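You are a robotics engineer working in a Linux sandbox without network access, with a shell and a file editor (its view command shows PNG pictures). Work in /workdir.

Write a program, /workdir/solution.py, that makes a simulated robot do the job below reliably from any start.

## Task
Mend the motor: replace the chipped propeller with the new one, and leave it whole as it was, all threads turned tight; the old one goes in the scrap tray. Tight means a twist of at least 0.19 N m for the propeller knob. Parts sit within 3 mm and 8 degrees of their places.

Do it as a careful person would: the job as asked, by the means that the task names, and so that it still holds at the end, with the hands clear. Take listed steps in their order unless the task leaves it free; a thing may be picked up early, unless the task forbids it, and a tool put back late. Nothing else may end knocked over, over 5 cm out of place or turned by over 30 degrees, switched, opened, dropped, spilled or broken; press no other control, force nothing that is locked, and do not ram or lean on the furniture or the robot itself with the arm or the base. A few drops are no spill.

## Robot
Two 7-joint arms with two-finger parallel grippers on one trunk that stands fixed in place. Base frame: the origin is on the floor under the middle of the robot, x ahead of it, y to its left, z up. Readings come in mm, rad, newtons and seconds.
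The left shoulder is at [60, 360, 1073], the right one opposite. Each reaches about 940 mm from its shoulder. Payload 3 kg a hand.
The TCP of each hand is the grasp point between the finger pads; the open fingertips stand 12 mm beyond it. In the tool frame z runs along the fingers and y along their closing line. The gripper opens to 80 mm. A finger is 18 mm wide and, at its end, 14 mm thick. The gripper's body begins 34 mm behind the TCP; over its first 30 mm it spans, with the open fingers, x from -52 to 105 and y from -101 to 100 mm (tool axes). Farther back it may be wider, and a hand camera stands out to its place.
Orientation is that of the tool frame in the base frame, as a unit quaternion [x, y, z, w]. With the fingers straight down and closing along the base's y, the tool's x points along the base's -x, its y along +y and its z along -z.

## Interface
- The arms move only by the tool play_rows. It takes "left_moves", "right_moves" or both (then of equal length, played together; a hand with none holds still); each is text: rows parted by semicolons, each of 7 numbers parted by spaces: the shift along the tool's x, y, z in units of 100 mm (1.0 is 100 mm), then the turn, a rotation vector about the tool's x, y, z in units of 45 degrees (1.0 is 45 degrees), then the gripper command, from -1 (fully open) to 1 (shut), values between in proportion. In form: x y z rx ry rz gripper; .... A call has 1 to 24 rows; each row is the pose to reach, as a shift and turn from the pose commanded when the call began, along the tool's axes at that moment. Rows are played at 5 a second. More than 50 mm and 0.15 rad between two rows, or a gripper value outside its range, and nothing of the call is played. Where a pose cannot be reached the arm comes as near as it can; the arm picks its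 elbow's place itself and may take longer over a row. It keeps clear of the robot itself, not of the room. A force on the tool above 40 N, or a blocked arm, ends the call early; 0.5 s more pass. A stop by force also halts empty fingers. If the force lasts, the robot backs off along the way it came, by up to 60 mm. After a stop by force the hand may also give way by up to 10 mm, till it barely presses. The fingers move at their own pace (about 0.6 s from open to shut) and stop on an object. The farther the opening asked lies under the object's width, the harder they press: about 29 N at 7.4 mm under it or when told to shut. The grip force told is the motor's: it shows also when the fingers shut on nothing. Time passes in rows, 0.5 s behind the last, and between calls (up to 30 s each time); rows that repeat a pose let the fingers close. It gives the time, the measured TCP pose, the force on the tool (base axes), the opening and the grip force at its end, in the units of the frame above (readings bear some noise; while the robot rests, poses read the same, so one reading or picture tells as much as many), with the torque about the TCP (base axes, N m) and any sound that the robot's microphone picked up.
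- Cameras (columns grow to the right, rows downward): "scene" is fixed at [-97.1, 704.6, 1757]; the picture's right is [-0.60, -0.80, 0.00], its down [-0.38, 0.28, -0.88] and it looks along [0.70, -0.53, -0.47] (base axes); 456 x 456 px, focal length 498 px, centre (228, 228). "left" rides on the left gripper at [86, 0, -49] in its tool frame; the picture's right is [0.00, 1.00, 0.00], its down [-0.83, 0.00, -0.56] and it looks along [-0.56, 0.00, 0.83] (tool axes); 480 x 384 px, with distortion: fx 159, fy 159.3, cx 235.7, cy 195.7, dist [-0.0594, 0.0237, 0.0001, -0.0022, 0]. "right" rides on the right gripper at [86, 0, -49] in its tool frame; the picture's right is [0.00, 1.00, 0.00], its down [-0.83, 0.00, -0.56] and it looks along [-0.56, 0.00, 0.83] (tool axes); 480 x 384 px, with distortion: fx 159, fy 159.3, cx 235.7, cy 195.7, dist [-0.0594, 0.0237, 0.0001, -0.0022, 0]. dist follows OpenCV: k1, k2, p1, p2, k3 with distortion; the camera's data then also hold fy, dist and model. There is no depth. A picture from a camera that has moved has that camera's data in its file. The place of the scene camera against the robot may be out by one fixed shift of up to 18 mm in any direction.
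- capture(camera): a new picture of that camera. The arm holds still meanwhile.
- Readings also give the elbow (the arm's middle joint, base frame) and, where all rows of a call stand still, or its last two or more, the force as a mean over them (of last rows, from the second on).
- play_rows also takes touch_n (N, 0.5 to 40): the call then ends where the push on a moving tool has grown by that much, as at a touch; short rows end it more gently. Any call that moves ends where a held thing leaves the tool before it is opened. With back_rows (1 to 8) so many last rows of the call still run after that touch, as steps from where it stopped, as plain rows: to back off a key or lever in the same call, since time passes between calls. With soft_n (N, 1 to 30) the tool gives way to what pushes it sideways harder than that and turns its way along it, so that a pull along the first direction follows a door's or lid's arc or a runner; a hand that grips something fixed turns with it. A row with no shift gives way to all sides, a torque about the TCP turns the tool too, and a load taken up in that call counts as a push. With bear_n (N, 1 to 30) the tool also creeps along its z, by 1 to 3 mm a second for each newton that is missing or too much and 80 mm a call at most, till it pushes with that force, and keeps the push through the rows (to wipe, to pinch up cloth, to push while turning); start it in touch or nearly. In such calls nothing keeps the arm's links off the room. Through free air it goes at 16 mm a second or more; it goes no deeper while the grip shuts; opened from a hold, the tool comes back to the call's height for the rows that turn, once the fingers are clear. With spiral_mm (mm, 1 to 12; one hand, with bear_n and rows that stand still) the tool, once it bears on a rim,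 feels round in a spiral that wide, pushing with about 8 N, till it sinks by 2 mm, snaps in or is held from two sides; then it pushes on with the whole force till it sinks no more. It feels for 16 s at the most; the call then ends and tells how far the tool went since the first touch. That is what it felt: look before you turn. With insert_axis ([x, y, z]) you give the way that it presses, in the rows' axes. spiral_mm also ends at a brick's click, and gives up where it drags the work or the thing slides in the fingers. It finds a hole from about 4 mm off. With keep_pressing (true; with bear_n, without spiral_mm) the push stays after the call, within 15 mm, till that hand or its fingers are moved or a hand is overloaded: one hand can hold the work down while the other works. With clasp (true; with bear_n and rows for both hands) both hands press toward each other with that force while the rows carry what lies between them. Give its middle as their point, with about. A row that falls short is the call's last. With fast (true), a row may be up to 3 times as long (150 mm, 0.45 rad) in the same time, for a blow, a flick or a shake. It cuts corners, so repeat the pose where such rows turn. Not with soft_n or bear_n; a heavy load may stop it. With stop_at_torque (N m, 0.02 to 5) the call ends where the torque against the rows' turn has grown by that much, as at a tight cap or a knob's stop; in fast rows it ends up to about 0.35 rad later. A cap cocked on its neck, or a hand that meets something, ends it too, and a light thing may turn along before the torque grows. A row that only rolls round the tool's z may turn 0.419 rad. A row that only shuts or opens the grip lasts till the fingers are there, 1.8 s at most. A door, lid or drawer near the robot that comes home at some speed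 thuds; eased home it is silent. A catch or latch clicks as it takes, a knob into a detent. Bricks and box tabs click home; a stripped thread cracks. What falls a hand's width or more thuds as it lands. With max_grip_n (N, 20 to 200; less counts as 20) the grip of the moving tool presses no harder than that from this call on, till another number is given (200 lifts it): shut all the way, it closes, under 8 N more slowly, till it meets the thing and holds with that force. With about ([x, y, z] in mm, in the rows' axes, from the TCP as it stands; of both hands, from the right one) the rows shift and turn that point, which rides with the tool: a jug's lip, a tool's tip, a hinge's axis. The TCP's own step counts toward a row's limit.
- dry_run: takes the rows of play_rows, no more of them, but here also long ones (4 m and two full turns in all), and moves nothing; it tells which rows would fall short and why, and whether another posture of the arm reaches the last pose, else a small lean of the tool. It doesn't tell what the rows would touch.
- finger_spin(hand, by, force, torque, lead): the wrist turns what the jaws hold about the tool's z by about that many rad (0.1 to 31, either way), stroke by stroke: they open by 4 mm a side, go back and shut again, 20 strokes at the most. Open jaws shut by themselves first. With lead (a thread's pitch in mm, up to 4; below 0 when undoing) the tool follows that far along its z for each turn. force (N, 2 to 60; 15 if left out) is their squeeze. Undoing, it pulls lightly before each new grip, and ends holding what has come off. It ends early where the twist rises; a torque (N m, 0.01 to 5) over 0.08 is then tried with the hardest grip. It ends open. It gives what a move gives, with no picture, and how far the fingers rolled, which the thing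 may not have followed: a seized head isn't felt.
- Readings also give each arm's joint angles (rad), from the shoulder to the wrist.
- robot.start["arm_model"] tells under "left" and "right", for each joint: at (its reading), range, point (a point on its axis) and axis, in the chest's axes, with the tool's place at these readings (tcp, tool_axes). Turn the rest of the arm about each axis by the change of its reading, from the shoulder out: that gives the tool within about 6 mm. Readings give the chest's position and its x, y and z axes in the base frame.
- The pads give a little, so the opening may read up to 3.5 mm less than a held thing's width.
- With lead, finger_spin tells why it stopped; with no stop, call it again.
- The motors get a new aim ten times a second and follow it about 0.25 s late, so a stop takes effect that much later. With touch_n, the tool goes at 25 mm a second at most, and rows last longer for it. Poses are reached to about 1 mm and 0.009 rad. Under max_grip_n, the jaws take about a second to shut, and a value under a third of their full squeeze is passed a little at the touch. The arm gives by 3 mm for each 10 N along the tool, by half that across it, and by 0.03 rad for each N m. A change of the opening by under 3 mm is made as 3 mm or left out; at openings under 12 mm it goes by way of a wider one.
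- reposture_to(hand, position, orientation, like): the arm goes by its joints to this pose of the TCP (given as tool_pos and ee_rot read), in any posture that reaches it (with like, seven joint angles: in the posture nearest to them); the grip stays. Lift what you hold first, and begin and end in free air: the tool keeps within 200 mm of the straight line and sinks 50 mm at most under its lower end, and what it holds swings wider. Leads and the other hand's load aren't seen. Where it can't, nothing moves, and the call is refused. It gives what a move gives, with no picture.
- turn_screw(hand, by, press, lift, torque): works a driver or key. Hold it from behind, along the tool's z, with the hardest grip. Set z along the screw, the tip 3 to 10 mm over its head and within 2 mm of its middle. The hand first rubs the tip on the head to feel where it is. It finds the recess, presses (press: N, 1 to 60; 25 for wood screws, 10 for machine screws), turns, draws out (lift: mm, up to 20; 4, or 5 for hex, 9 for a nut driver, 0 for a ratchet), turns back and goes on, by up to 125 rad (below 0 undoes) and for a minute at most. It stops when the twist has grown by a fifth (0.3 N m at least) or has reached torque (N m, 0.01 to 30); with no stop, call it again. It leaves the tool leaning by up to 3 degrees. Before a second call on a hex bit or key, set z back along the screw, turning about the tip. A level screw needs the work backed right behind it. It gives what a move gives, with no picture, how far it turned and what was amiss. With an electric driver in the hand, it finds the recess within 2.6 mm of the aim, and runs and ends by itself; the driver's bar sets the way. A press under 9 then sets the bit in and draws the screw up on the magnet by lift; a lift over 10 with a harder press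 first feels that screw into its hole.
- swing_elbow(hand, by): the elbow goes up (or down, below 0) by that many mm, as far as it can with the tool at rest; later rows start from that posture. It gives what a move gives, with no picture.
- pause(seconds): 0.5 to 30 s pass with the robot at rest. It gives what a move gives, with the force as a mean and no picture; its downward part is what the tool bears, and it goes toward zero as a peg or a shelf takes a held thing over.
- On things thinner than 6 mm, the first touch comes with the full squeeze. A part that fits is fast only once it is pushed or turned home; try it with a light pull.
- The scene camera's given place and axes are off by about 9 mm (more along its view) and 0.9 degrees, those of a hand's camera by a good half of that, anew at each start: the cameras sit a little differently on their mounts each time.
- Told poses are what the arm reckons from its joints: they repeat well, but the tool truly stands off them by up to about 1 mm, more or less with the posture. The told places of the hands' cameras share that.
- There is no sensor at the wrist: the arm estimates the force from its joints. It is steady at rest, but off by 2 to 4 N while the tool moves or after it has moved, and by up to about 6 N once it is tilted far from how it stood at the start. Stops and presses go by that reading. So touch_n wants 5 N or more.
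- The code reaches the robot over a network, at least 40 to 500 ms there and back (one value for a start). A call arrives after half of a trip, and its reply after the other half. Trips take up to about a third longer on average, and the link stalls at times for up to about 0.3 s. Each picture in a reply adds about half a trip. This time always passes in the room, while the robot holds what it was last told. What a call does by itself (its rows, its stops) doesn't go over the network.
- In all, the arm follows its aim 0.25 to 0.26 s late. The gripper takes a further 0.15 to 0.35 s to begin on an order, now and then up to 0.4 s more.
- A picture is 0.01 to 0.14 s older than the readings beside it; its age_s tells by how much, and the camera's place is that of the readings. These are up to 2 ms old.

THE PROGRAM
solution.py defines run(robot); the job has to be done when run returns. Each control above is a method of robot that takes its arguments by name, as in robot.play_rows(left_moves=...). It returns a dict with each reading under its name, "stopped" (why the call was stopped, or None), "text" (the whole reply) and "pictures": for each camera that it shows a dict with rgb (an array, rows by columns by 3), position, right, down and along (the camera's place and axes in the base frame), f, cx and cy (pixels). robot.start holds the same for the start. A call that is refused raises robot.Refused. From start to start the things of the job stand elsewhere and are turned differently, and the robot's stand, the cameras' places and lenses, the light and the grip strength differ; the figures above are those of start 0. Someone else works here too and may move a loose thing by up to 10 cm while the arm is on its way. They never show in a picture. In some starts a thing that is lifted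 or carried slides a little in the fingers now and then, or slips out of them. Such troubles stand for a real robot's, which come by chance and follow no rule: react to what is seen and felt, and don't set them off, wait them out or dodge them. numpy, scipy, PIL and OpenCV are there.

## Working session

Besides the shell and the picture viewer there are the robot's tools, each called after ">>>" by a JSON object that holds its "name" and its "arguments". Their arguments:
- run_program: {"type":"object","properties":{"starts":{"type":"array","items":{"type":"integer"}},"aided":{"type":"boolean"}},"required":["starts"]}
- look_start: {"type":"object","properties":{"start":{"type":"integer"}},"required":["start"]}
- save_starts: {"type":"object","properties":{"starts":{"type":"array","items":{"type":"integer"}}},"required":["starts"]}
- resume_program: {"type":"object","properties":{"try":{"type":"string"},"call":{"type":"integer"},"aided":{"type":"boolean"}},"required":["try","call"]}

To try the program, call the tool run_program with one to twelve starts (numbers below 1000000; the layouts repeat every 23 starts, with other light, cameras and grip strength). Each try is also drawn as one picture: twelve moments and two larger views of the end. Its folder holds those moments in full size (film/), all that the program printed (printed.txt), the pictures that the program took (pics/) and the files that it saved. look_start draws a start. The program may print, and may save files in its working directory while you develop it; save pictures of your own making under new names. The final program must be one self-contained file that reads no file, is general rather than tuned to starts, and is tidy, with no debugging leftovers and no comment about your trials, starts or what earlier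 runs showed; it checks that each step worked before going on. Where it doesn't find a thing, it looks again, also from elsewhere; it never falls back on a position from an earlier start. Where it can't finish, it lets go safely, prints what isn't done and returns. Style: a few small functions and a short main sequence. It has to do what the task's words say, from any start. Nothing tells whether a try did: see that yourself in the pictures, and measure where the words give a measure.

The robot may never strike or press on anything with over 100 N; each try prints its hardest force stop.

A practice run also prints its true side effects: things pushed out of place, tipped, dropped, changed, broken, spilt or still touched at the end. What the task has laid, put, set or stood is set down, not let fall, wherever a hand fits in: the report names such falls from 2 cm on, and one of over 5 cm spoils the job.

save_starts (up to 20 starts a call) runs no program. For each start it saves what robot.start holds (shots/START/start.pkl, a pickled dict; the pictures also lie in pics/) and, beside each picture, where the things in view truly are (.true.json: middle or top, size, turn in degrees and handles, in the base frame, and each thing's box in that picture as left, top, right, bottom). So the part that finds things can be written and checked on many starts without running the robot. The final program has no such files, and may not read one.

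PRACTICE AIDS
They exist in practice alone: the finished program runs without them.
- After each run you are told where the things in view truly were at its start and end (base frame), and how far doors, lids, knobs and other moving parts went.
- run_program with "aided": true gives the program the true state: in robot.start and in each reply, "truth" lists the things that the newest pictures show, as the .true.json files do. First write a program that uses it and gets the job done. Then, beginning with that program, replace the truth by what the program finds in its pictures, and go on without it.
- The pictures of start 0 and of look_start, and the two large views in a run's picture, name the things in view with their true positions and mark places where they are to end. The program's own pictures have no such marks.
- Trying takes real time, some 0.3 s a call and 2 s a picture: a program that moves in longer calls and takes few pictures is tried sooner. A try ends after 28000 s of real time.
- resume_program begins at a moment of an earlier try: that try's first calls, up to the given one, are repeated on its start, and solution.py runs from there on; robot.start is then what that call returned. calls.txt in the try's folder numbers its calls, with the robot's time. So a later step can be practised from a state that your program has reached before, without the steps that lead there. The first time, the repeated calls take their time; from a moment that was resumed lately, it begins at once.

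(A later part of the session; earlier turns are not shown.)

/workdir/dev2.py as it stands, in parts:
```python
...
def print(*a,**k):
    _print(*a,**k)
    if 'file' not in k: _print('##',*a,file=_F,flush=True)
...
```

>>> {"name": "run_program", "arguments": {"starts": [184,185,186,187,188,189,190,191,192,193,194,195]}}

```text
start 184: the program ran to its end; ended at 889 s after 281 calls; force stops 0; side effects: none; picture: runs/055_start184/film.png
truly, at the start (base frame, mm): new propeller middle [773.0, 284.0, 760.0], turned 38.0 degrees; anode washer middle [764.0, 123.0, 1008.0], turned -83.0 degrees; propeller knob middle [764.0, 120.0, 1022.0], turned -83.0 degrees; chipped propeller middle [764.0, 123.0, 983.0], turned -83.0 degrees; scrap tray top [780.0, -214.0, 744.0], turned -69.0 degrees
truly, at the end (base frame, mm): new propeller middle [764.0, 123.0, 983.0], turned 97.0 degrees; anode washer middle [764.0, 123.0, 1008.0], turned -143.0 degrees; propeller knob middle [766.0, 125.0, 1022.0], turned 36.0 degrees; chipped propeller middle [785.0, -210.0, 764.0], turned 115.0 degrees; scrap tray top [780.0, -214.0, 744.0], turned -69.0 degrees
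Done: find the things.
Done: take the knob off.
Trying again: the washer slipped out of the fingers.
Done: take the washer off.
Done: scrap the chipped propeller.
Done: fit the new propeller.
Trying again: the washer has slid in the fingers.
Done: put the washer back.
Done: screw the knob on tight.

start 185: the program ran to its end; ended at 790 s after 227 calls; force stops 0; side effects: none; picture: runs/055_start185/film.png
truly, at the start (base frame, mm): new propeller middle [659.0, 391.0, 760.0], turned -100.0 degrees; anode washer middle [728.0, 70.0, 1008.0], turned -83.0 degrees; propeller knob middle [729.0, 67.0, 1022.0], turned -83.0 degrees; chipped propeller middle [728.0, 70.0, 983.0], turned -83.0 degrees; scrap tray top [709.0, -187.0, 744.0], turned -80.0 degrees
truly, at the end (base frame, mm): new propeller middle [728.0, 69.0, 983.0], turned 96.0 degrees; anode washer middle [728.0, 70.0, 1008.0], turned -107.0 degrees; propeller knob middle [726.0, 71.0, 1022.0], turned 156.0 degrees; chipped propeller middle [710.0, -190.0, 764.0], turned -75.0 degrees; scrap tray top [709.0, -187.0, 744.0], turned -80.0 degrees
Done: find the things.
Done: take the knob off.
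Done: take the washer off.
Done: scrap the chipped propeller.
Done: fit the new propeller.
Done: put the washer back.
Done: screw the knob on tight.

start 186: the program ran to its end; ended at 741 s after 207 calls; force stops 1, the hardest at 40 N; side effects: none; picture: runs/055_start186/film.png
truly, at the start (base frame, mm): new propeller middle [621.0, 119.0, 760.0], turned 169.0 degrees; anode washer middle [714.0, -58.0, 1008.0], turned -88.0 degrees; propeller knob middle [714.0, -61.0, 1022.0], turned -88.0 degrees; chipped propeller middle [714.0, -58.0, 983.0], turned -88.0 degrees; scrap tray top [711.0, -328.0, 744.0], turned -68.0 degrees
truly, at the end (base frame, mm): new propeller middle [714.0, -57.0, 983.0], turned -88.0 degrees; anode washer middle [714.0, -57.0, 1008.0], turned -148.0 degrees; propeller knob middle [716.0, -56.0, 1022.0], turned 33.0 degrees; chipped propeller middle [701.0, -339.0, 764.0], turned -64.0 degrees; scrap tray top [711.0, -328.0, 744.0], turned -68.0 degrees
Done: find the things.
Done: take the knob off.
Done: take the washer off.
Done: scrap the chipped propeller.
Done: fit the new propeller.
Done: put the washer back.
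Done: screw the knob on tight.

start 187: the program ran to its end; ended at 735 s after 203 calls; force stops 0; side effects: none; picture: runs/055_start187/film.png
truly, at the start (base frame, mm): new propeller middle [592.0, 180.0, 760.0], turned 110.0 degrees; anode washer middle [679.0, -63.0, 1008.0], turned -97.0 degrees; propeller knob middle [679.0, -65.0, 1022.0], turned -97.0 degrees; chipped propeller middle [679.0, -63.0, 983.0], turned -97.0 degrees; scrap tray top [623.0, -357.0, 744.0], turned -113.0 degrees
truly, at the end (base frame, mm): new propeller middle [679.0, -62.0, 983.0], turned 83.0 degrees; anode washer middle [679.0, -62.0, 1008.0], turned -130.0 degrees; propeller knob middle [677.0, -61.0, 1022.0], turned 142.0 degrees; chipped propeller middle [622.0, -357.0, 764.0], turned -108.0 degrees; scrap tray top [623.0, -357.0, 744.0], turned -113.0 degrees
Done: find the things.
Done: take the knob off.
Done: take the washer off.
Done: scrap the chipped propeller.
Done: fit the new propeller.
Done: put the washer back.
Done: screw the knob on tight.

start 188: the program ran to its end; ended at 848 s after 244 calls; force stops 0; side effects: none; picture: runs/055_start188/film.png
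truly, at the start (base frame, mm): new propeller middle [690.0, 300.0, 760.0], turned -157.0 degrees; anode washer middle [720.0, 86.0, 1008.0], turned -87.0 degrees; propeller knob middle [720.0, 83.0, 1022.0], turned -87.0 degrees; chipped propeller middle [720.0, 86.0, 983.0], turned -87.0 degrees; scrap tray top [622.0, -166.0, 744.0], turned -80.0 degrees
truly, at the end (base frame, mm): new propeller middle [720.0, 86.0, 983.0], turned 93.0 degrees; anode washer middle [720.0, 86.0, 1008.0], turned -89.0 degrees; propeller knob middle [718.0, 88.0, 1022.0], turned 136.0 degrees; chipped propeller middle [617.0, -165.0, 764.0], turned -76.0 degrees; scrap tray top [622.0, -166.0, 744.0], turned -80.0 degrees
Done: find the things.
Done: take the knob off.
Done: take the washer off.
Done: scrap the chipped propeller.
Trying again: the new propeller slipped out of the fingers.
Trying again: the new propeller slipped out of the fingers.
Done: fit the new propeller.
Done: put the washer back.
Done: screw the knob on tight.

start 189: the program ran to its end; ended at 1028 s after 327 calls; force stops 0; side effects: none; picture: runs/055_start189/film.png
truly, at the start (base frame, mm): new propeller middle [742.0, 87.0, 760.0], turned 58.0 degrees; anode washer middle [693.0, -112.0, 1008.0], turned -91.0 degrees; propeller knob middle [693.0, -115.0, 1022.0], turned -91.0 degrees; chipped propeller middle [693.0, -112.0, 983.0], turned -91.0 degrees; scrap tray top [657.0, -434.0, 744.0], turned -107.0 degrees
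truly, at the end (base frame, mm): new propeller middle [693.0, -112.0, 983.0], turned 89.0 degrees; anode washer middle [693.0, -112.0, 1008.0], turned -156.0 degrees; propeller knob middle [696.0, -110.0, 1022.0], turned 29.0 degrees; chipped propeller middle [657.0, -432.0, 764.0], turned -103.0 degrees; scrap tray top [657.0, -434.0, 744.0], turned -107.0 degrees
Done: find the things.
Done: take the knob off.
Done: take the washer off.
Done: scrap the chipped propeller.
Trying again: the new propeller has slid in the fingers.
Trying again: the new propeller has slid in the fingers.
Trying again: the new propeller slipped out of the fingers.
Done: fit the new propeller.
Trying again: the washer slipped out of the fingers.
Done: put the washer back.
Done: screw the knob on tight.

start 190: the program ran to its end; ended at 759 s after 205 calls; force stops 0; side effects: none; picture: runs/055_start190/film.png
truly, at the start (base frame, mm): new propeller middle [607.0, 139.0, 760.0], turned 175.0 degrees; anode washer middle [693.0, -18.0, 1008.0], turned -87.0 degrees; propeller knob middle [693.0, -21.0, 1022.0], turned -87.0 degrees; chipped propeller middle [693.0, -18.0, 983.0], turned -87.0 degrees; scrap tray top [642.0, -247.0, 744.0], turned -94.0 degrees
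truly, at the end (base frame, mm): new propeller middle [693.0, -17.0, 983.0], turned 92.0 degrees; anode washer middle [693.0, -17.0, 1008.0], turned 152.0 degrees; propeller knob middle [695.0, -16.0, 1022.0], turned 32.0 degrees; chipped propeller middle [641.0, -248.0, 764.0], turned -89.0 degrees; scrap tray top [642.0, -247.0, 744.0], turned -94.0 degrees
Done: find the things.
Done: take the knob off.
Done: take the washer off.
Done: scrap the chipped propeller.
Done: fit the new propeller.
Done: put the washer back.
Done: screw the knob on tight.

start 191: the program ran to its end; ended at 844 s after 232 calls; force stops 0; side effects: none; picture: runs/055_start191/film.png
truly, at the start (base frame, mm): new propeller middle [666.0, 226.0, 760.0], turned 11.0 degrees; anode washer middle [733.0, 50.0, 1008.0], turned -91.0 degrees; propeller knob middle [733.0, 47.0, 1022.0], turned -91.0 degrees; chipped propeller middle [733.0, 50.0, 983.0], turned -91.0 degrees; scrap tray top [671.0, -254.0, 744.0], turned -118.0 degrees
truly, at the end (base frame, mm): new propeller middle [733.0, 49.0, 983.0], turned 88.0 degrees; anode washer middle [733.0, 50.0, 1008.0], turned -122.0 degrees; propeller knob middle [731.0, 51.0, 1022.0], turned 145.0 degrees; chipped propeller middle [670.0, -254.0, 764.0], turned -113.0 degrees; scrap tray top [671.0, -254.0, 744.0], turned -118.0 degrees
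Done: find the things.
Done: take the knob off.
Done: take the washer off.
Done: scrap the chipped propeller.
Done: fit the new propeller.
Done: put the washer back.
Done: screw the knob on tight.

start 192: the program ran to its end; ended at 849 s after 240 calls; force stops 0; side effects: none; picture: runs/055_start192/film.png
truly, at the start (base frame, mm): new propeller middle [536.0, 385.0, 760.0], turned 134.0 degrees; anode washer middle [676.0, 90.0, 1008.0], turned -84.0 degrees; propeller knob middle [677.0, 87.0, 1022.0], turned -84.0 degrees; chipped propeller middle [676.0, 90.0, 983.0], turned -84.0 degrees; scrap tray top [629.0, -203.0, 744.0], turned -95.0 degrees
truly, at the end (base frame, mm): new propeller middle [676.0, 90.0, 983.0], turned 95.0 degrees; anode washer middle [677.0, 90.0, 1008.0], turned 155.0 degrees; propeller knob middle [679.0, 92.0, 1022.0], turned 37.0 degrees; chipped propeller middle [633.0, -206.0, 764.0], turned -90.0 degrees; scrap tray top [629.0, -203.0, 744.0], turned -95.0 degrees
Done: find the things.
Trying again: the knob slipped out of the fingers.
Done: take the knob off.
Done: take the washer off.
Done: scrap the chipped propeller.
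Done: fit the new propeller.
Done: put the washer back.
Done: screw the knob on tight.

start 193: the program ran to its end; ended at 780 s after 228 calls; force stops 0; side effects: none; picture: runs/055_start193/film.png
truly, at the start (base frame, mm): new propeller middle [636.0, 269.0, 760.0], turned -6.0 degrees; anode washer middle [690.0, 90.0, 1008.0], turned -83.0 degrees; propeller knob middle [690.0, 87.0, 1022.0], turned -83.0 degrees; chipped propeller middle [690.0, 90.0, 983.0], turned -83.0 degrees; scrap tray top [696.0, -148.0, 744.0], turned -96.0 degrees
truly, at the end (base frame, mm): new propeller middle [689.0, 90.0, 983.0], turned -84.0 degrees; anode washer middle [689.0, 90.0, 1008.0], turned -78.0 degrees; propeller knob middle [692.0, 92.0, 1022.0], turned 34.0 degrees; chipped propeller middle [689.0, -157.0, 764.0], turned -90.0 degrees; scrap tray top [696.0, -148.0, 744.0], turned -96.0 degrees
Done: find the things.
Done: take the knob off.
Done: take the washer off.
Done: scrap the chipped propeller.
Done: fit the new propeller.
Done: put the washer back.
Done: screw the knob on tight.

start 194: the program ran to its end; ended at 809 s after 221 calls; force stops 0; side effects: none; picture: runs/055_start194/film.png
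truly, at the start (base frame, mm): new propeller middle [775.0, 189.0, 760.0], turned 106.0 degrees; anode washer middle [738.0, -29.0, 1008.0], turned -88.0 degrees; propeller knob middle [739.0, -32.0, 1022.0], turned -88.0 degrees; chipped propeller middle [738.0, -29.0, 983.0], turned -88.0 degrees; scrap tray top [666.0, -279.0, 744.0], turned -113.0 degrees
truly, at the end (base frame, mm): new propeller middle [738.0, -29.0, 983.0], turned 92.0 degrees; anode washer middle [738.0, -29.0, 1008.0], turned 152.0 degrees; propeller knob middle [741.0, -28.0, 1022.0], turned 28.0 degrees; chipped propeller middle [667.0, -282.0, 764.0], turned -109.0 degrees; scrap tray top [666.0, -279.0, 744.0], turned -113.0 degrees
Done: find the things.
Done: take the knob off.
Done: take the washer off.
Done: scrap the chipped propeller.
Done: fit the new propeller.
Done: put the washer back.
Done: screw the knob on tight.

start 195: the program ran to its end; ended at 849 s after 257 calls; force stops 0; side effects: none; picture: runs/055_start195/film.png
truly, at the start (base frame, mm): new propeller middle [711.0, 277.0, 760.0], turned -170.0 degrees; anode washer middle [715.0, 7.0, 1008.0], turned -94.0 degrees; propeller knob middle [715.0, 4.0, 1022.0], turned -94.0 degrees; chipped propeller middle [715.0, 7.0, 983.0], turned -94.0 degrees; scrap tray top [614.0, -206.0, 744.0], turned -96.0 degrees
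truly, at the end (base frame, mm): new propeller middle [715.0, 7.0, 983.0], turned 86.0 degrees; anode washer middle [715.0, 7.0, 1008.0], turned -155.0 degrees; propeller knob middle [718.0, 8.0, 1022.0], turned 27.0 degrees; chipped propeller middle [615.0, -208.0, 764.0], turned -92.0 degrees; scrap tray top [614.0, -206.0, 744.0], turned -96.0 degrees
Done: find the things.
Done: take the knob off.
Trying again: the washer slipped out of the fingers.
Done: take the washer off.
Done: scrap the chipped propeller.
Trying again: the new propeller slipped out of the fingers.
Done: fit the new propeller.
Done: put the washer back.
Done: screw the knob on tight.
```

>>> {"name": "run_program", "arguments": {"starts": [196,197,198,199,200,201,202,203,204,205,206,207]}}

```text
start 196: the program ran to its end; ended at 832 s after 251 calls; force stops 0; side effects: none; picture: runs/056_start196/film.png
truly, at the start (base frame, mm): new propeller middle [632.0, 438.0, 760.0], turned -126.0 degrees; anode washer middle [709.0, 100.0, 1008.0], turned -85.0 degrees; propeller knob middle [710.0, 97.0, 1022.0], turned -85.0 degrees; chipped propeller middle [709.0, 100.0, 983.0], turned -85.0 degrees; scrap tray top [714.0, -204.0, 744.0], turned -97.0 degrees
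truly, at the end (base frame, mm): new propeller middle [709.0, 100.0, 983.0], turned 95.0 degrees; anode washer middle [709.0, 100.0, 1008.0], turned -25.0 degrees; propeller knob middle [712.0, 102.0, 1022.0], turned 32.0 degrees; chipped propeller middle [713.0, -201.0, 764.0], turned -93.0 degrees; scrap tray top [714.0, -204.0, 744.0], turned -97.0 degrees
Done: find the things.
Done: take the knob off.
Done: take the washer off.
Done: scrap the chipped propeller.
Done: fit the new propeller.
Trying again: the washer has slid in the fingers.
Done: put the washer back.
Done: screw the knob on tight.

start 197: the program ran to its end; ended at 900 s after 281 calls; force stops 0; side effects: none; picture: runs/056_start197/film.png
truly, at the start (base frame, mm): new propeller middle [695.0, 454.0, 760.0], turned -25.0 degrees; anode washer middle [699.0, 127.0, 1008.0], turned -84.0 degrees; propeller knob middle [700.0, 124.0, 1022.0], turned -84.0 degrees; chipped propeller middle [699.0, 127.0, 983.0], turned -84.0 degrees; scrap tray top [610.0, -101.0, 744.0], turned -96.0 degrees
truly, at the end (base frame, mm): new propeller middle [700.0, 127.0, 983.0], turned 96.0 degrees; anode washer middle [699.0, 127.0, 1008.0], turned -79.0 degrees; propeller knob middle [697.0, 128.0, 1022.0], turned 155.0 degrees; chipped propeller middle [612.0, -101.0, 764.0], turned -92.0 degrees; scrap tray top [610.0, -101.0, 744.0], turned -96.0 degrees
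Done: find the things.
Done: take the knob off.
Done: take the washer off.
Done: scrap the chipped propeller.
Trying again: the new propeller has slid in the fingers.
Trying again: the new propeller has slid in the fingers.
Trying again: the new propeller slipped out of the fingers.
Done: fit the new propeller.
Done: put the washer back.
Done: screw the knob on tight.

start 198: the program ran to its end; ended at 714 s after 204 calls; force stops 0; side effects: none; picture: runs/056_start198/film.png
truly, at the start (base frame, mm): new propeller middle [598.0, 13.0, 760.0], turned 86.0 degrees; anode washer middle [732.0, -83.0, 1008.0], turned -93.0 degrees; propeller knob middle [732.0, -86.0, 1022.0], turned -93.0 degrees; chipped propeller middle [732.0, -83.0, 983.0], turned -93.0 degrees; scrap tray top [637.0, -355.0, 744.0], turned -100.0 degrees
truly, at the end (base frame, mm): new propeller middle [733.0, -83.0, 983.0], turned 87.0 degrees; anode washer middle [733.0, -83.0, 1008.0], turned -154.0 degrees; propeller knob middle [732.0, -86.0, 1022.0], turned -92.0 degrees; chipped propeller middle [637.0, -354.0, 764.0], turned -96.0 degrees; scrap tray top [637.0, -355.0, 744.0], turned -100.0 degrees
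Done: find the things.
Done: take the knob off.
Done: take the washer off.
Done: scrap the chipped propeller.
Done: fit the new propeller.
Done: put the washer back.
Done: screw the knob on tight.

start 199: the program ran to its end; ended at 878 s after 267 calls; force stops 0; side effects: none; picture: runs/056_start199/film.png
truly, at the start (base frame, mm): new propeller middle [712.0, 445.0, 760.0], turned 73.0 degrees; anode washer middle [781.0, 153.0, 1008.0], turned -85.0 degrees; propeller knob middle [782.0, 150.0, 1022.0], turned -85.0 degrees; chipped propeller middle [781.0, 153.0, 983.0], turned -85.0 degrees; scrap tray top [761.0, -142.0, 744.0], turned -56.0 degrees
truly, at the end (base frame, mm): new propeller middle [782.0, 153.0, 983.0], turned -85.0 degrees; anode washer middle [781.0, 153.0, 1008.0], turned 146.0 degrees; propeller knob middle [779.0, 155.0, 1022.0], turned 153.0 degrees; chipped propeller middle [759.0, -139.0, 764.0], turned -52.0 degrees; scrap tray top [761.0, -142.0, 744.0], turned -56.0 degrees
Done: find the things.
Done: take the knob off.
Done: take the washer off.
Done: scrap the chipped propeller.
Done: fit the new propeller.
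Trying again: the washer slipped out of the fingers.
Done: put the washer back.
Done: screw the knob on tight.

start 200: the program ran to its end; ended at 729 s after 204 calls; force stops 0; side effects: none; picture: runs/056_start200/film.png
truly, at the start (base frame, mm): new propeller middle [626.0, 174.0, 760.0], turned -171.0 degrees; anode washer middle [682.0, -58.0, 1008.0], turned -85.0 degrees; propeller knob middle [683.0, -61.0, 1022.0], turned -85.0 degrees; chipped propeller middle [682.0, -58.0, 983.0], turned -85.0 degrees; scrap tray top [699.0, -302.0, 744.0], turned -116.0 degrees
truly, at the end (base frame, mm): new propeller middle [683.0, -59.0, 983.0], turned -86.0 degrees; anode washer middle [683.0, -58.0, 1008.0], turned -117.0 degrees; propeller knob middle [685.0, -57.0, 1022.0], turned 34.0 degrees; chipped propeller middle [682.0, -311.0, 764.0], turned -113.0 degrees; scrap tray top [699.0, -302.0, 744.0], turned -116.0 degrees
Done: find the things.
Done: take the knob off.
Done: take the washer off.
Done: scrap the chipped propeller.
Done: fit the new propeller.
Done: put the washer back.
Done: screw the knob on tight.

start 201: the program ran to its end; ended at 776 s after 228 calls; force stops 0; side effects: none; picture: runs/056_start201/film.png
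truly, at the start (base frame, mm): new propeller middle [574.0, 216.0, 760.0], turned -116.0 degrees; anode washer middle [700.0, 114.0, 1008.0], turned -87.0 degrees; propeller knob middle [700.0, 111.0, 1022.0], turned -87.0 degrees; chipped propeller middle [700.0, 114.0, 983.0], turned -87.0 degrees; scrap tray top [617.0, -192.0, 744.0], turned -105.0 degrees
truly, at the end (base frame, mm): new propeller middle [700.0, 114.0, 983.0], turned -88.0 degrees; anode washer middle [700.0, 113.0, 1008.0], turned -143.0 degrees; propeller knob middle [700.0, 111.0, 1022.0], turned -90.0 degrees; chipped propeller middle [617.0, -192.0, 764.0], turned -100.0 degrees; scrap tray top [617.0, -192.0, 744.0], turned -105.0 degrees
Done: find the things.
Done: take the knob off.
Done: take the washer off.
Done: scrap the chipped propeller.
Done: fit the new propeller.
Done: put the washer back.
Done: screw the knob on tight.

start 202: the program ran to its end; ended at 832 s after 240 calls; force stops 0; side effects: none; picture: runs/056_start202/film.png
truly, at the start (base frame, mm): new propeller middle [703.0, 209.0, 760.0], turned 6.0 degrees; anode washer middle [747.0, 37.0, 1008.0], turned -94.0 degrees; propeller knob middle [747.0, 34.0, 1022.0], turned -94.0 degrees; chipped propeller middle [747.0, 37.0, 983.0], turned -94.0 degrees; scrap tray top [619.0, -234.0, 744.0], turned -101.0 degrees
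truly, at the end (base frame, mm): new propeller middle [747.0, 37.0, 983.0], turned -94.0 degrees; anode washer middle [748.0, 37.0, 1008.0], turned -125.0 degrees; propeller knob middle [750.0, 38.0, 1022.0], turned 26.0 degrees; chipped propeller middle [618.0, -237.0, 764.0], turned -97.0 degrees; scrap tray top [619.0, -234.0, 744.0], turned -101.0 degrees
Done: find the things.
Done: take the knob off.
Done: take the washer off.
Done: scrap the chipped propeller.
Done: fit the new propeller.
Done: put the washer back.
Done: screw the knob on tight.

start 203: the program ran to its end; ended at 785 s after 227 calls; force stops 0; side effects: none; picture: runs/056_start203/film.png
truly, at the start (base frame, mm): new propeller middle [772.0, 29.0, 760.0], turned 115.0 degrees; anode washer middle [749.0, -175.0, 1008.0], turned -95.0 degrees; propeller knob middle [749.0, -178.0, 1022.0], turned -95.0 degrees; chipped propeller middle [749.0, -175.0, 983.0], turned -95.0 degrees; scrap tray top [721.0, -428.0, 744.0], turned -127.0 degrees
truly, at the end (base frame, mm): new propeller middle [749.0, -175.0, 983.0], turned 85.0 degrees; anode washer middle [749.0, -175.0, 1008.0], turned -157.0 degrees; propeller knob middle [752.0, -174.0, 1022.0], turned 22.0 degrees; chipped propeller middle [709.0, -428.0, 764.0], turned -122.0 degrees; scrap tray top [721.0, -428.0, 744.0], turned -127.0 degrees
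Done: find the things.
Done: take the knob off.
Done: take the washer off.
Done: scrap the chipped propeller.
Done: fit the new propeller.
Done: put the washer back.
Done: screw the knob on tight.

start 204: the program ran to its end; ended at 790 s after 225 calls; force stops 0; side effects: none; picture: runs/056_start204/film.png
truly, at the start (base frame, mm): new propeller middle [786.0, 149.0, 760.0], turned -128.0 degrees; anode washer middle [751.0, -53.0, 1008.0], turned -95.0 degrees; propeller knob middle [751.0, -56.0, 1022.0], turned -95.0 degrees; chipped propeller middle [751.0, -53.0, 983.0], turned -95.0 degrees; scrap tray top [668.0, -293.0, 744.0], turned -77.0 degrees
truly, at the end (base frame, mm): new propeller middle [751.0, -53.0, 983.0], turned -95.0 degrees; anode washer middle [750.0, -53.0, 1008.0], turned -127.0 degrees; propeller knob middle [754.0, -51.0, 1022.0], turned 25.0 degrees; chipped propeller middle [669.0, -295.0, 764.0], turned -72.0 degrees; scrap tray top [668.0, -293.0, 744.0], turned -77.0 degrees
Done: find the things.
Done: take the knob off.
Done: take the washer off.
Done: scrap the chipped propeller.
Done: fit the new propeller.
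Done: put the washer back.
Done: screw the knob on tight.

start 205: the program ran to its end; ended at 851 s after 236 calls; force stops 0; side effects: none; picture: runs/056_start205/film.png
truly, at the start (base frame, mm): new propeller middle [726.0, 137.0, 760.0], turned 24.0 degrees; anode washer middle [713.0, -52.0, 1008.0], turned -93.0 degrees; propeller knob middle [713.0, -55.0, 1022.0], turned -93.0 degrees; chipped propeller middle [713.0, -52.0, 983.0], turned -93.0 degrees; scrap tray top [579.0, -276.0, 744.0], turned -90.0 degrees
truly, at the end (base frame, mm): new propeller middle [713.0, -52.0, 983.0], turned -94.0 degrees; anode washer middle [713.0, -52.0, 1008.0], turned -123.0 degrees; propeller knob middle [713.0, -55.0, 1022.0], turned -93.0 degrees; chipped propeller middle [577.0, -277.0, 764.0], turned -86.0 degrees; scrap tray top [579.0, -276.0, 744.0], turned -90.0 degrees
Done: find the things.
Done: take the knob off.
Done: take the washer off.
Done: scrap the chipped propeller.
Done: fit the new propeller.
Done: put the washer back.
Done: screw the knob on tight.

start 206: the program ran to its end; ended at 830 s after 245 calls; force stops 0; side effects: none; picture: runs/056_start206/film.png
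truly, at the start (base frame, mm): new propeller middle [747.0, 359.0, 760.0], turned 4.0 degrees; anode washer middle [786.0, 150.0, 1008.0], turned -83.0 degrees; propeller knob middle [787.0, 147.0, 1022.0], turned -83.0 degrees; chipped propeller middle [786.0, 150.0, 983.0], turned -83.0 degrees; scrap tray top [777.0, -122.0, 744.0], turned -70.0 degrees
truly, at the end (base frame, mm): new propeller middle [786.0, 150.0, 983.0], turned -83.0 degrees; anode washer middle [786.0, 150.0, 1008.0], turned 144.0 degrees; propeller knob middle [784.0, 152.0, 1022.0], turned 157.0 degrees; chipped propeller middle [776.0, -121.0, 764.0], turned -65.0 degrees; scrap tray top [777.0, -122.0, 744.0], turned -70.0 degrees
Done: find the things.
Done: take the knob off.
Done: take the washer off.
Done: scrap the chipped propeller.
Done: fit the new propeller.
Done: put the washer back.
Done: screw the knob on tight.

start 207: the program ran to its end; ended at 405 s after 78 calls; force stops 0; side effects: prop knob on the floor; picture: runs/056_start207/film.png
truly, at the start (base frame, mm): new propeller middle [773.0, 284.0, 760.0], turned 38.0 degrees; anode washer middle [764.0, 123.0, 1008.0], turned -83.0 degrees; propeller knob middle [764.0, 120.0, 1022.0], turned -83.0 degrees; chipped propeller middle [764.0, 123.0, 983.0], turned -83.0 degrees; scrap tray top [780.0, -214.0, 744.0], turned -69.0 degrees
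truly, at the end (base frame, mm): new propeller middle [773.0, 284.0, 760.0], turned 38.0 degrees; anode washer middle [764.0, 123.0, 1008.0], turned -83.0 degrees; chipped propeller middle [764.0, 123.0, 983.0], turned -83.0 degrees; scrap tray top [780.0, -214.0, 744.0], turned -69.0 degrees
Done: find the things.
Trying again: the knob slipped out of the fingers.
Stopped: the knob is not to be found. Not done: take the knob off, take the washer off, scrap the chipped propeller, fit the new propeller, put the washer back, screw the knob on tight.
```

```bash
cd /workdir; for r in $(ls -d runs/*_start207 runs/*_start115 runs/*_start139 runs/055_start184 | grep -v -e 04[34]_); do echo $r; n=$(grep -n finger_spin $r/calls.txt | head -3 | tail -1 | cut -d: -f1); sed -n "$((n-2)),$((n+10))p" $r/calls.txt | sed 's/ s play_rows//' | tr '\n' ';'; echo; done; ls runs/056_start207/pics/*.png | tail -9 | xargs -n1 basename | tr '\n' ' '
```

```text
runs/041_start115
52 189.6 s finger_spin;53 265.3 s finger_spin;54 310.5 s finger_spin;55 311.5;56 312.9;57 314.3;58 315.5;59 316.3;60 317.9;61 321.3;62 322.7;63 326.0;64 328.0;
runs/055_start184
52 188.8 s finger_spin;53 252.1 s finger_spin;54 314.0 s finger_spin;55 315.0;56 316.6;57 317.9;58 319.9;59 323.7;60 327.3;61 328.4;62 329.7;63 331.3;64 333.5;
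runs/056_start207
52 190.7 s finger_spin;53 252.7 s finger_spin;54 312.5 s finger_spin;55 314.0;56 315.4;57 316.8;58 317.8;59 318.6;60 320.0;61 323.4;62 324.8;63 328.0;64 329.8;
054_left.png 056_left.png 082_left.png 084_left.png 086_left.png 089_left.png 091_left.png 094_left.png 096_left.png 
```

View /workdir/runs/056_start206/film.png

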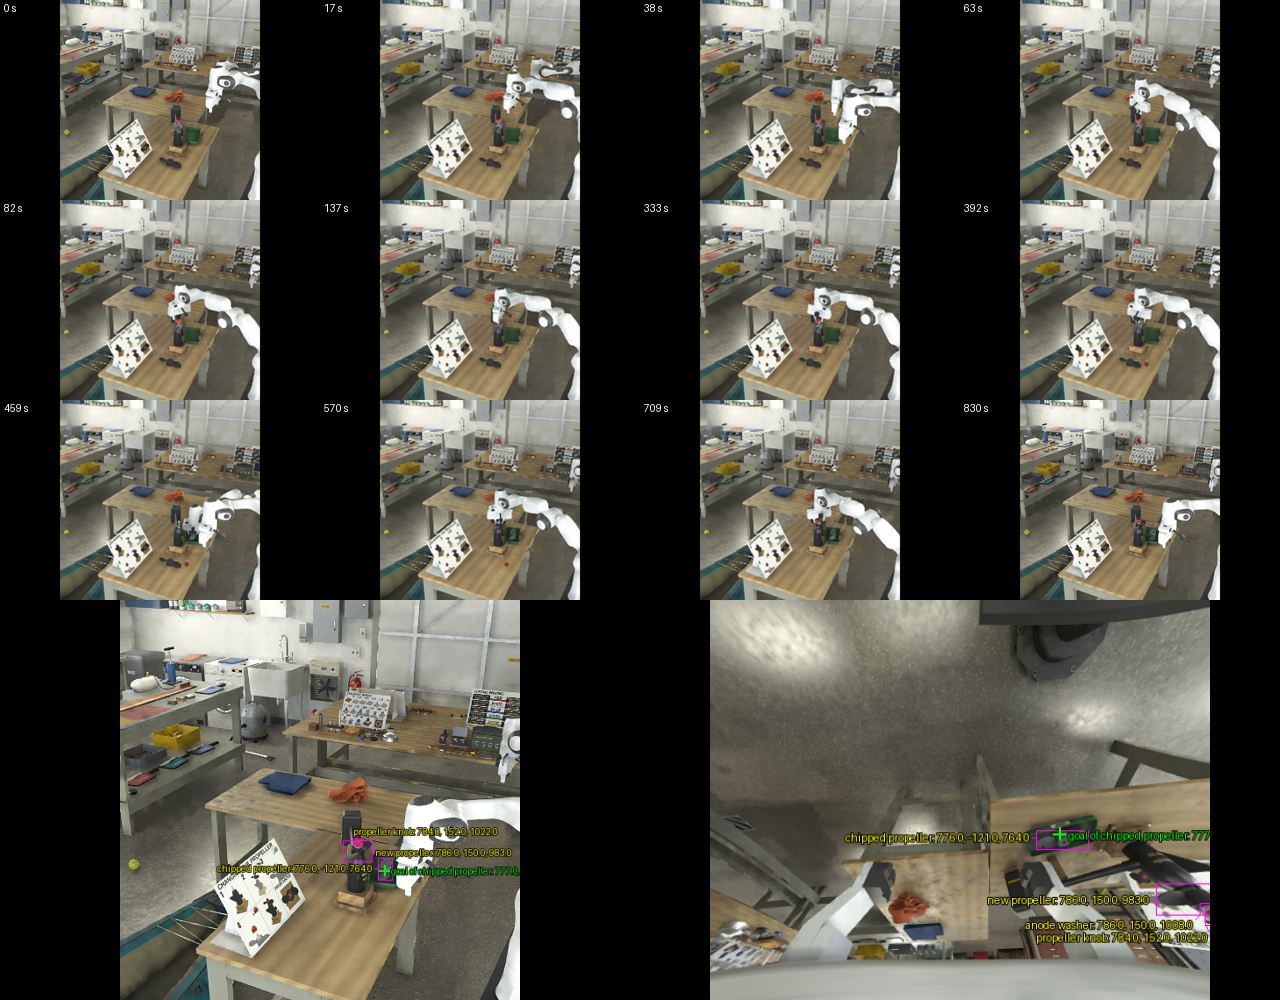

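```bash
cd /workdir && cat > solution.py <<'E'
def run(robot):
    print([l for l in robot.start["text"].split("\n") if l.startswith("left_") and "joint" not in l and "elbow" not in l])
    r=robot.capture(camera="left")
    print([t for t in r["truth"] if "knob" in t["name"]])
E
```

```text
(no output)
```

>>> {"name": "resume_program", "arguments": {"try": "056_start207", "call": 56, "aided": true}}

```text
start 207: the program ran to its end; ended at 316 s after 1 calls; force stops 0; side effects: prop knob is still touched; picture: runs/057_start207/film.png
truly, at the start (base frame, mm): new propeller middle [773.0, 284.0, 760.0], turned 38.0 degrees; anode washer middle [764.0, 123.0, 1008.0], turned -83.0 degrees; propeller knob middle [764.0, 120.0, 1022.0], turned -83.0 degrees; chipped propeller middle [764.0, 123.0, 983.0], turned -83.0 degrees; scrap tray top [780.0, -214.0, 744.0], turned -69.0 degrees
truly, at the end (base frame, mm): new propeller middle [773.0, 284.0, 760.0], turned 38.0 degrees; anode washer middle [764.0, 123.0, 1008.0], turned -83.0 degrees; propeller knob middle [766.0, 123.0, 1050.0], turned 1.0 degrees; chipped propeller middle [764.0, 123.0, 983.0], turned -83.0 degrees; scrap tray top [780.0, -214.0, 744.0], turned -69.0 degrees; propeller leaflet middle [1026.0, 276.0, 873.0], turned -76.0 degrees
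['left_tool_pos: [766.2, 123.6, 1055.6]', 'left_ee_rot: [-0.701, 0.713, 0.0, 0.001]', 'left_force: [-0.5, -1.6, -0.3]', 'left_ft_torque: [0.11, 0.01, -0.1]', 'left_width: 35.7', 'left_grasp_force: 19.6']
[{'name': 'propeller knob', 'centre': [766.0, 123.0, 1050.0], 'size': [36.0, 39.0, 16.0], 'yaw': 1.0, 'tilt': 1, 'foot_top_z': [1042.0, 1058.0]}]
```

```bash
cd /workdir && cp main.py solution.py && python - <<'E'
import cv2,glob
f=sorted(glob.glob('runs/057_start207/pics/*left.png'))[-1]
cv2.imwrite('v/a.png',cv2.resize(cv2.imread(f)[160:350,120:360],None,fx=3.5,fy=3.5,interpolation=cv2.INTER_CUBIC))
E
```

```text
(no output)
```

View /workdir/v/a.png

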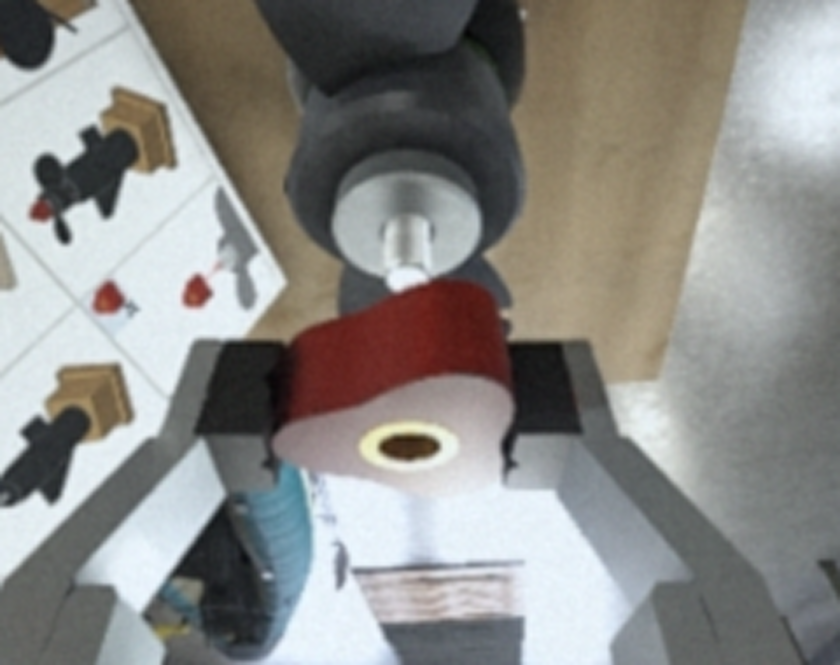

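```bash
cd /workdir && cmp solution.py runs/056_start206/solution.py && cmp solution.py runs/055_start184/solution.py && echo "identical to the tested program"; grep -nE 'open\(|pickle|truth|imwrite' solution.py; cat runs/05[56]_*/printed.txt | grep -E 'Trying|Stopped|tight\.$' | cut -c1-70 | sort | uniq -c
```

```text
identical to the tested program
     23 Done: screw the knob on tight.
      1 Stopped: the knob is not to be found. Not done: take the knob off, tak
      2 Trying again: the knob slipped out of the fingers.
      4 Trying again: the new propeller has slid in the fingers.
      5 Trying again: the new propeller slipped out of the fingers.
      2 Trying again: the washer has slid in the fingers.
      4 Trying again: the washer slipped out of the fingers.
```

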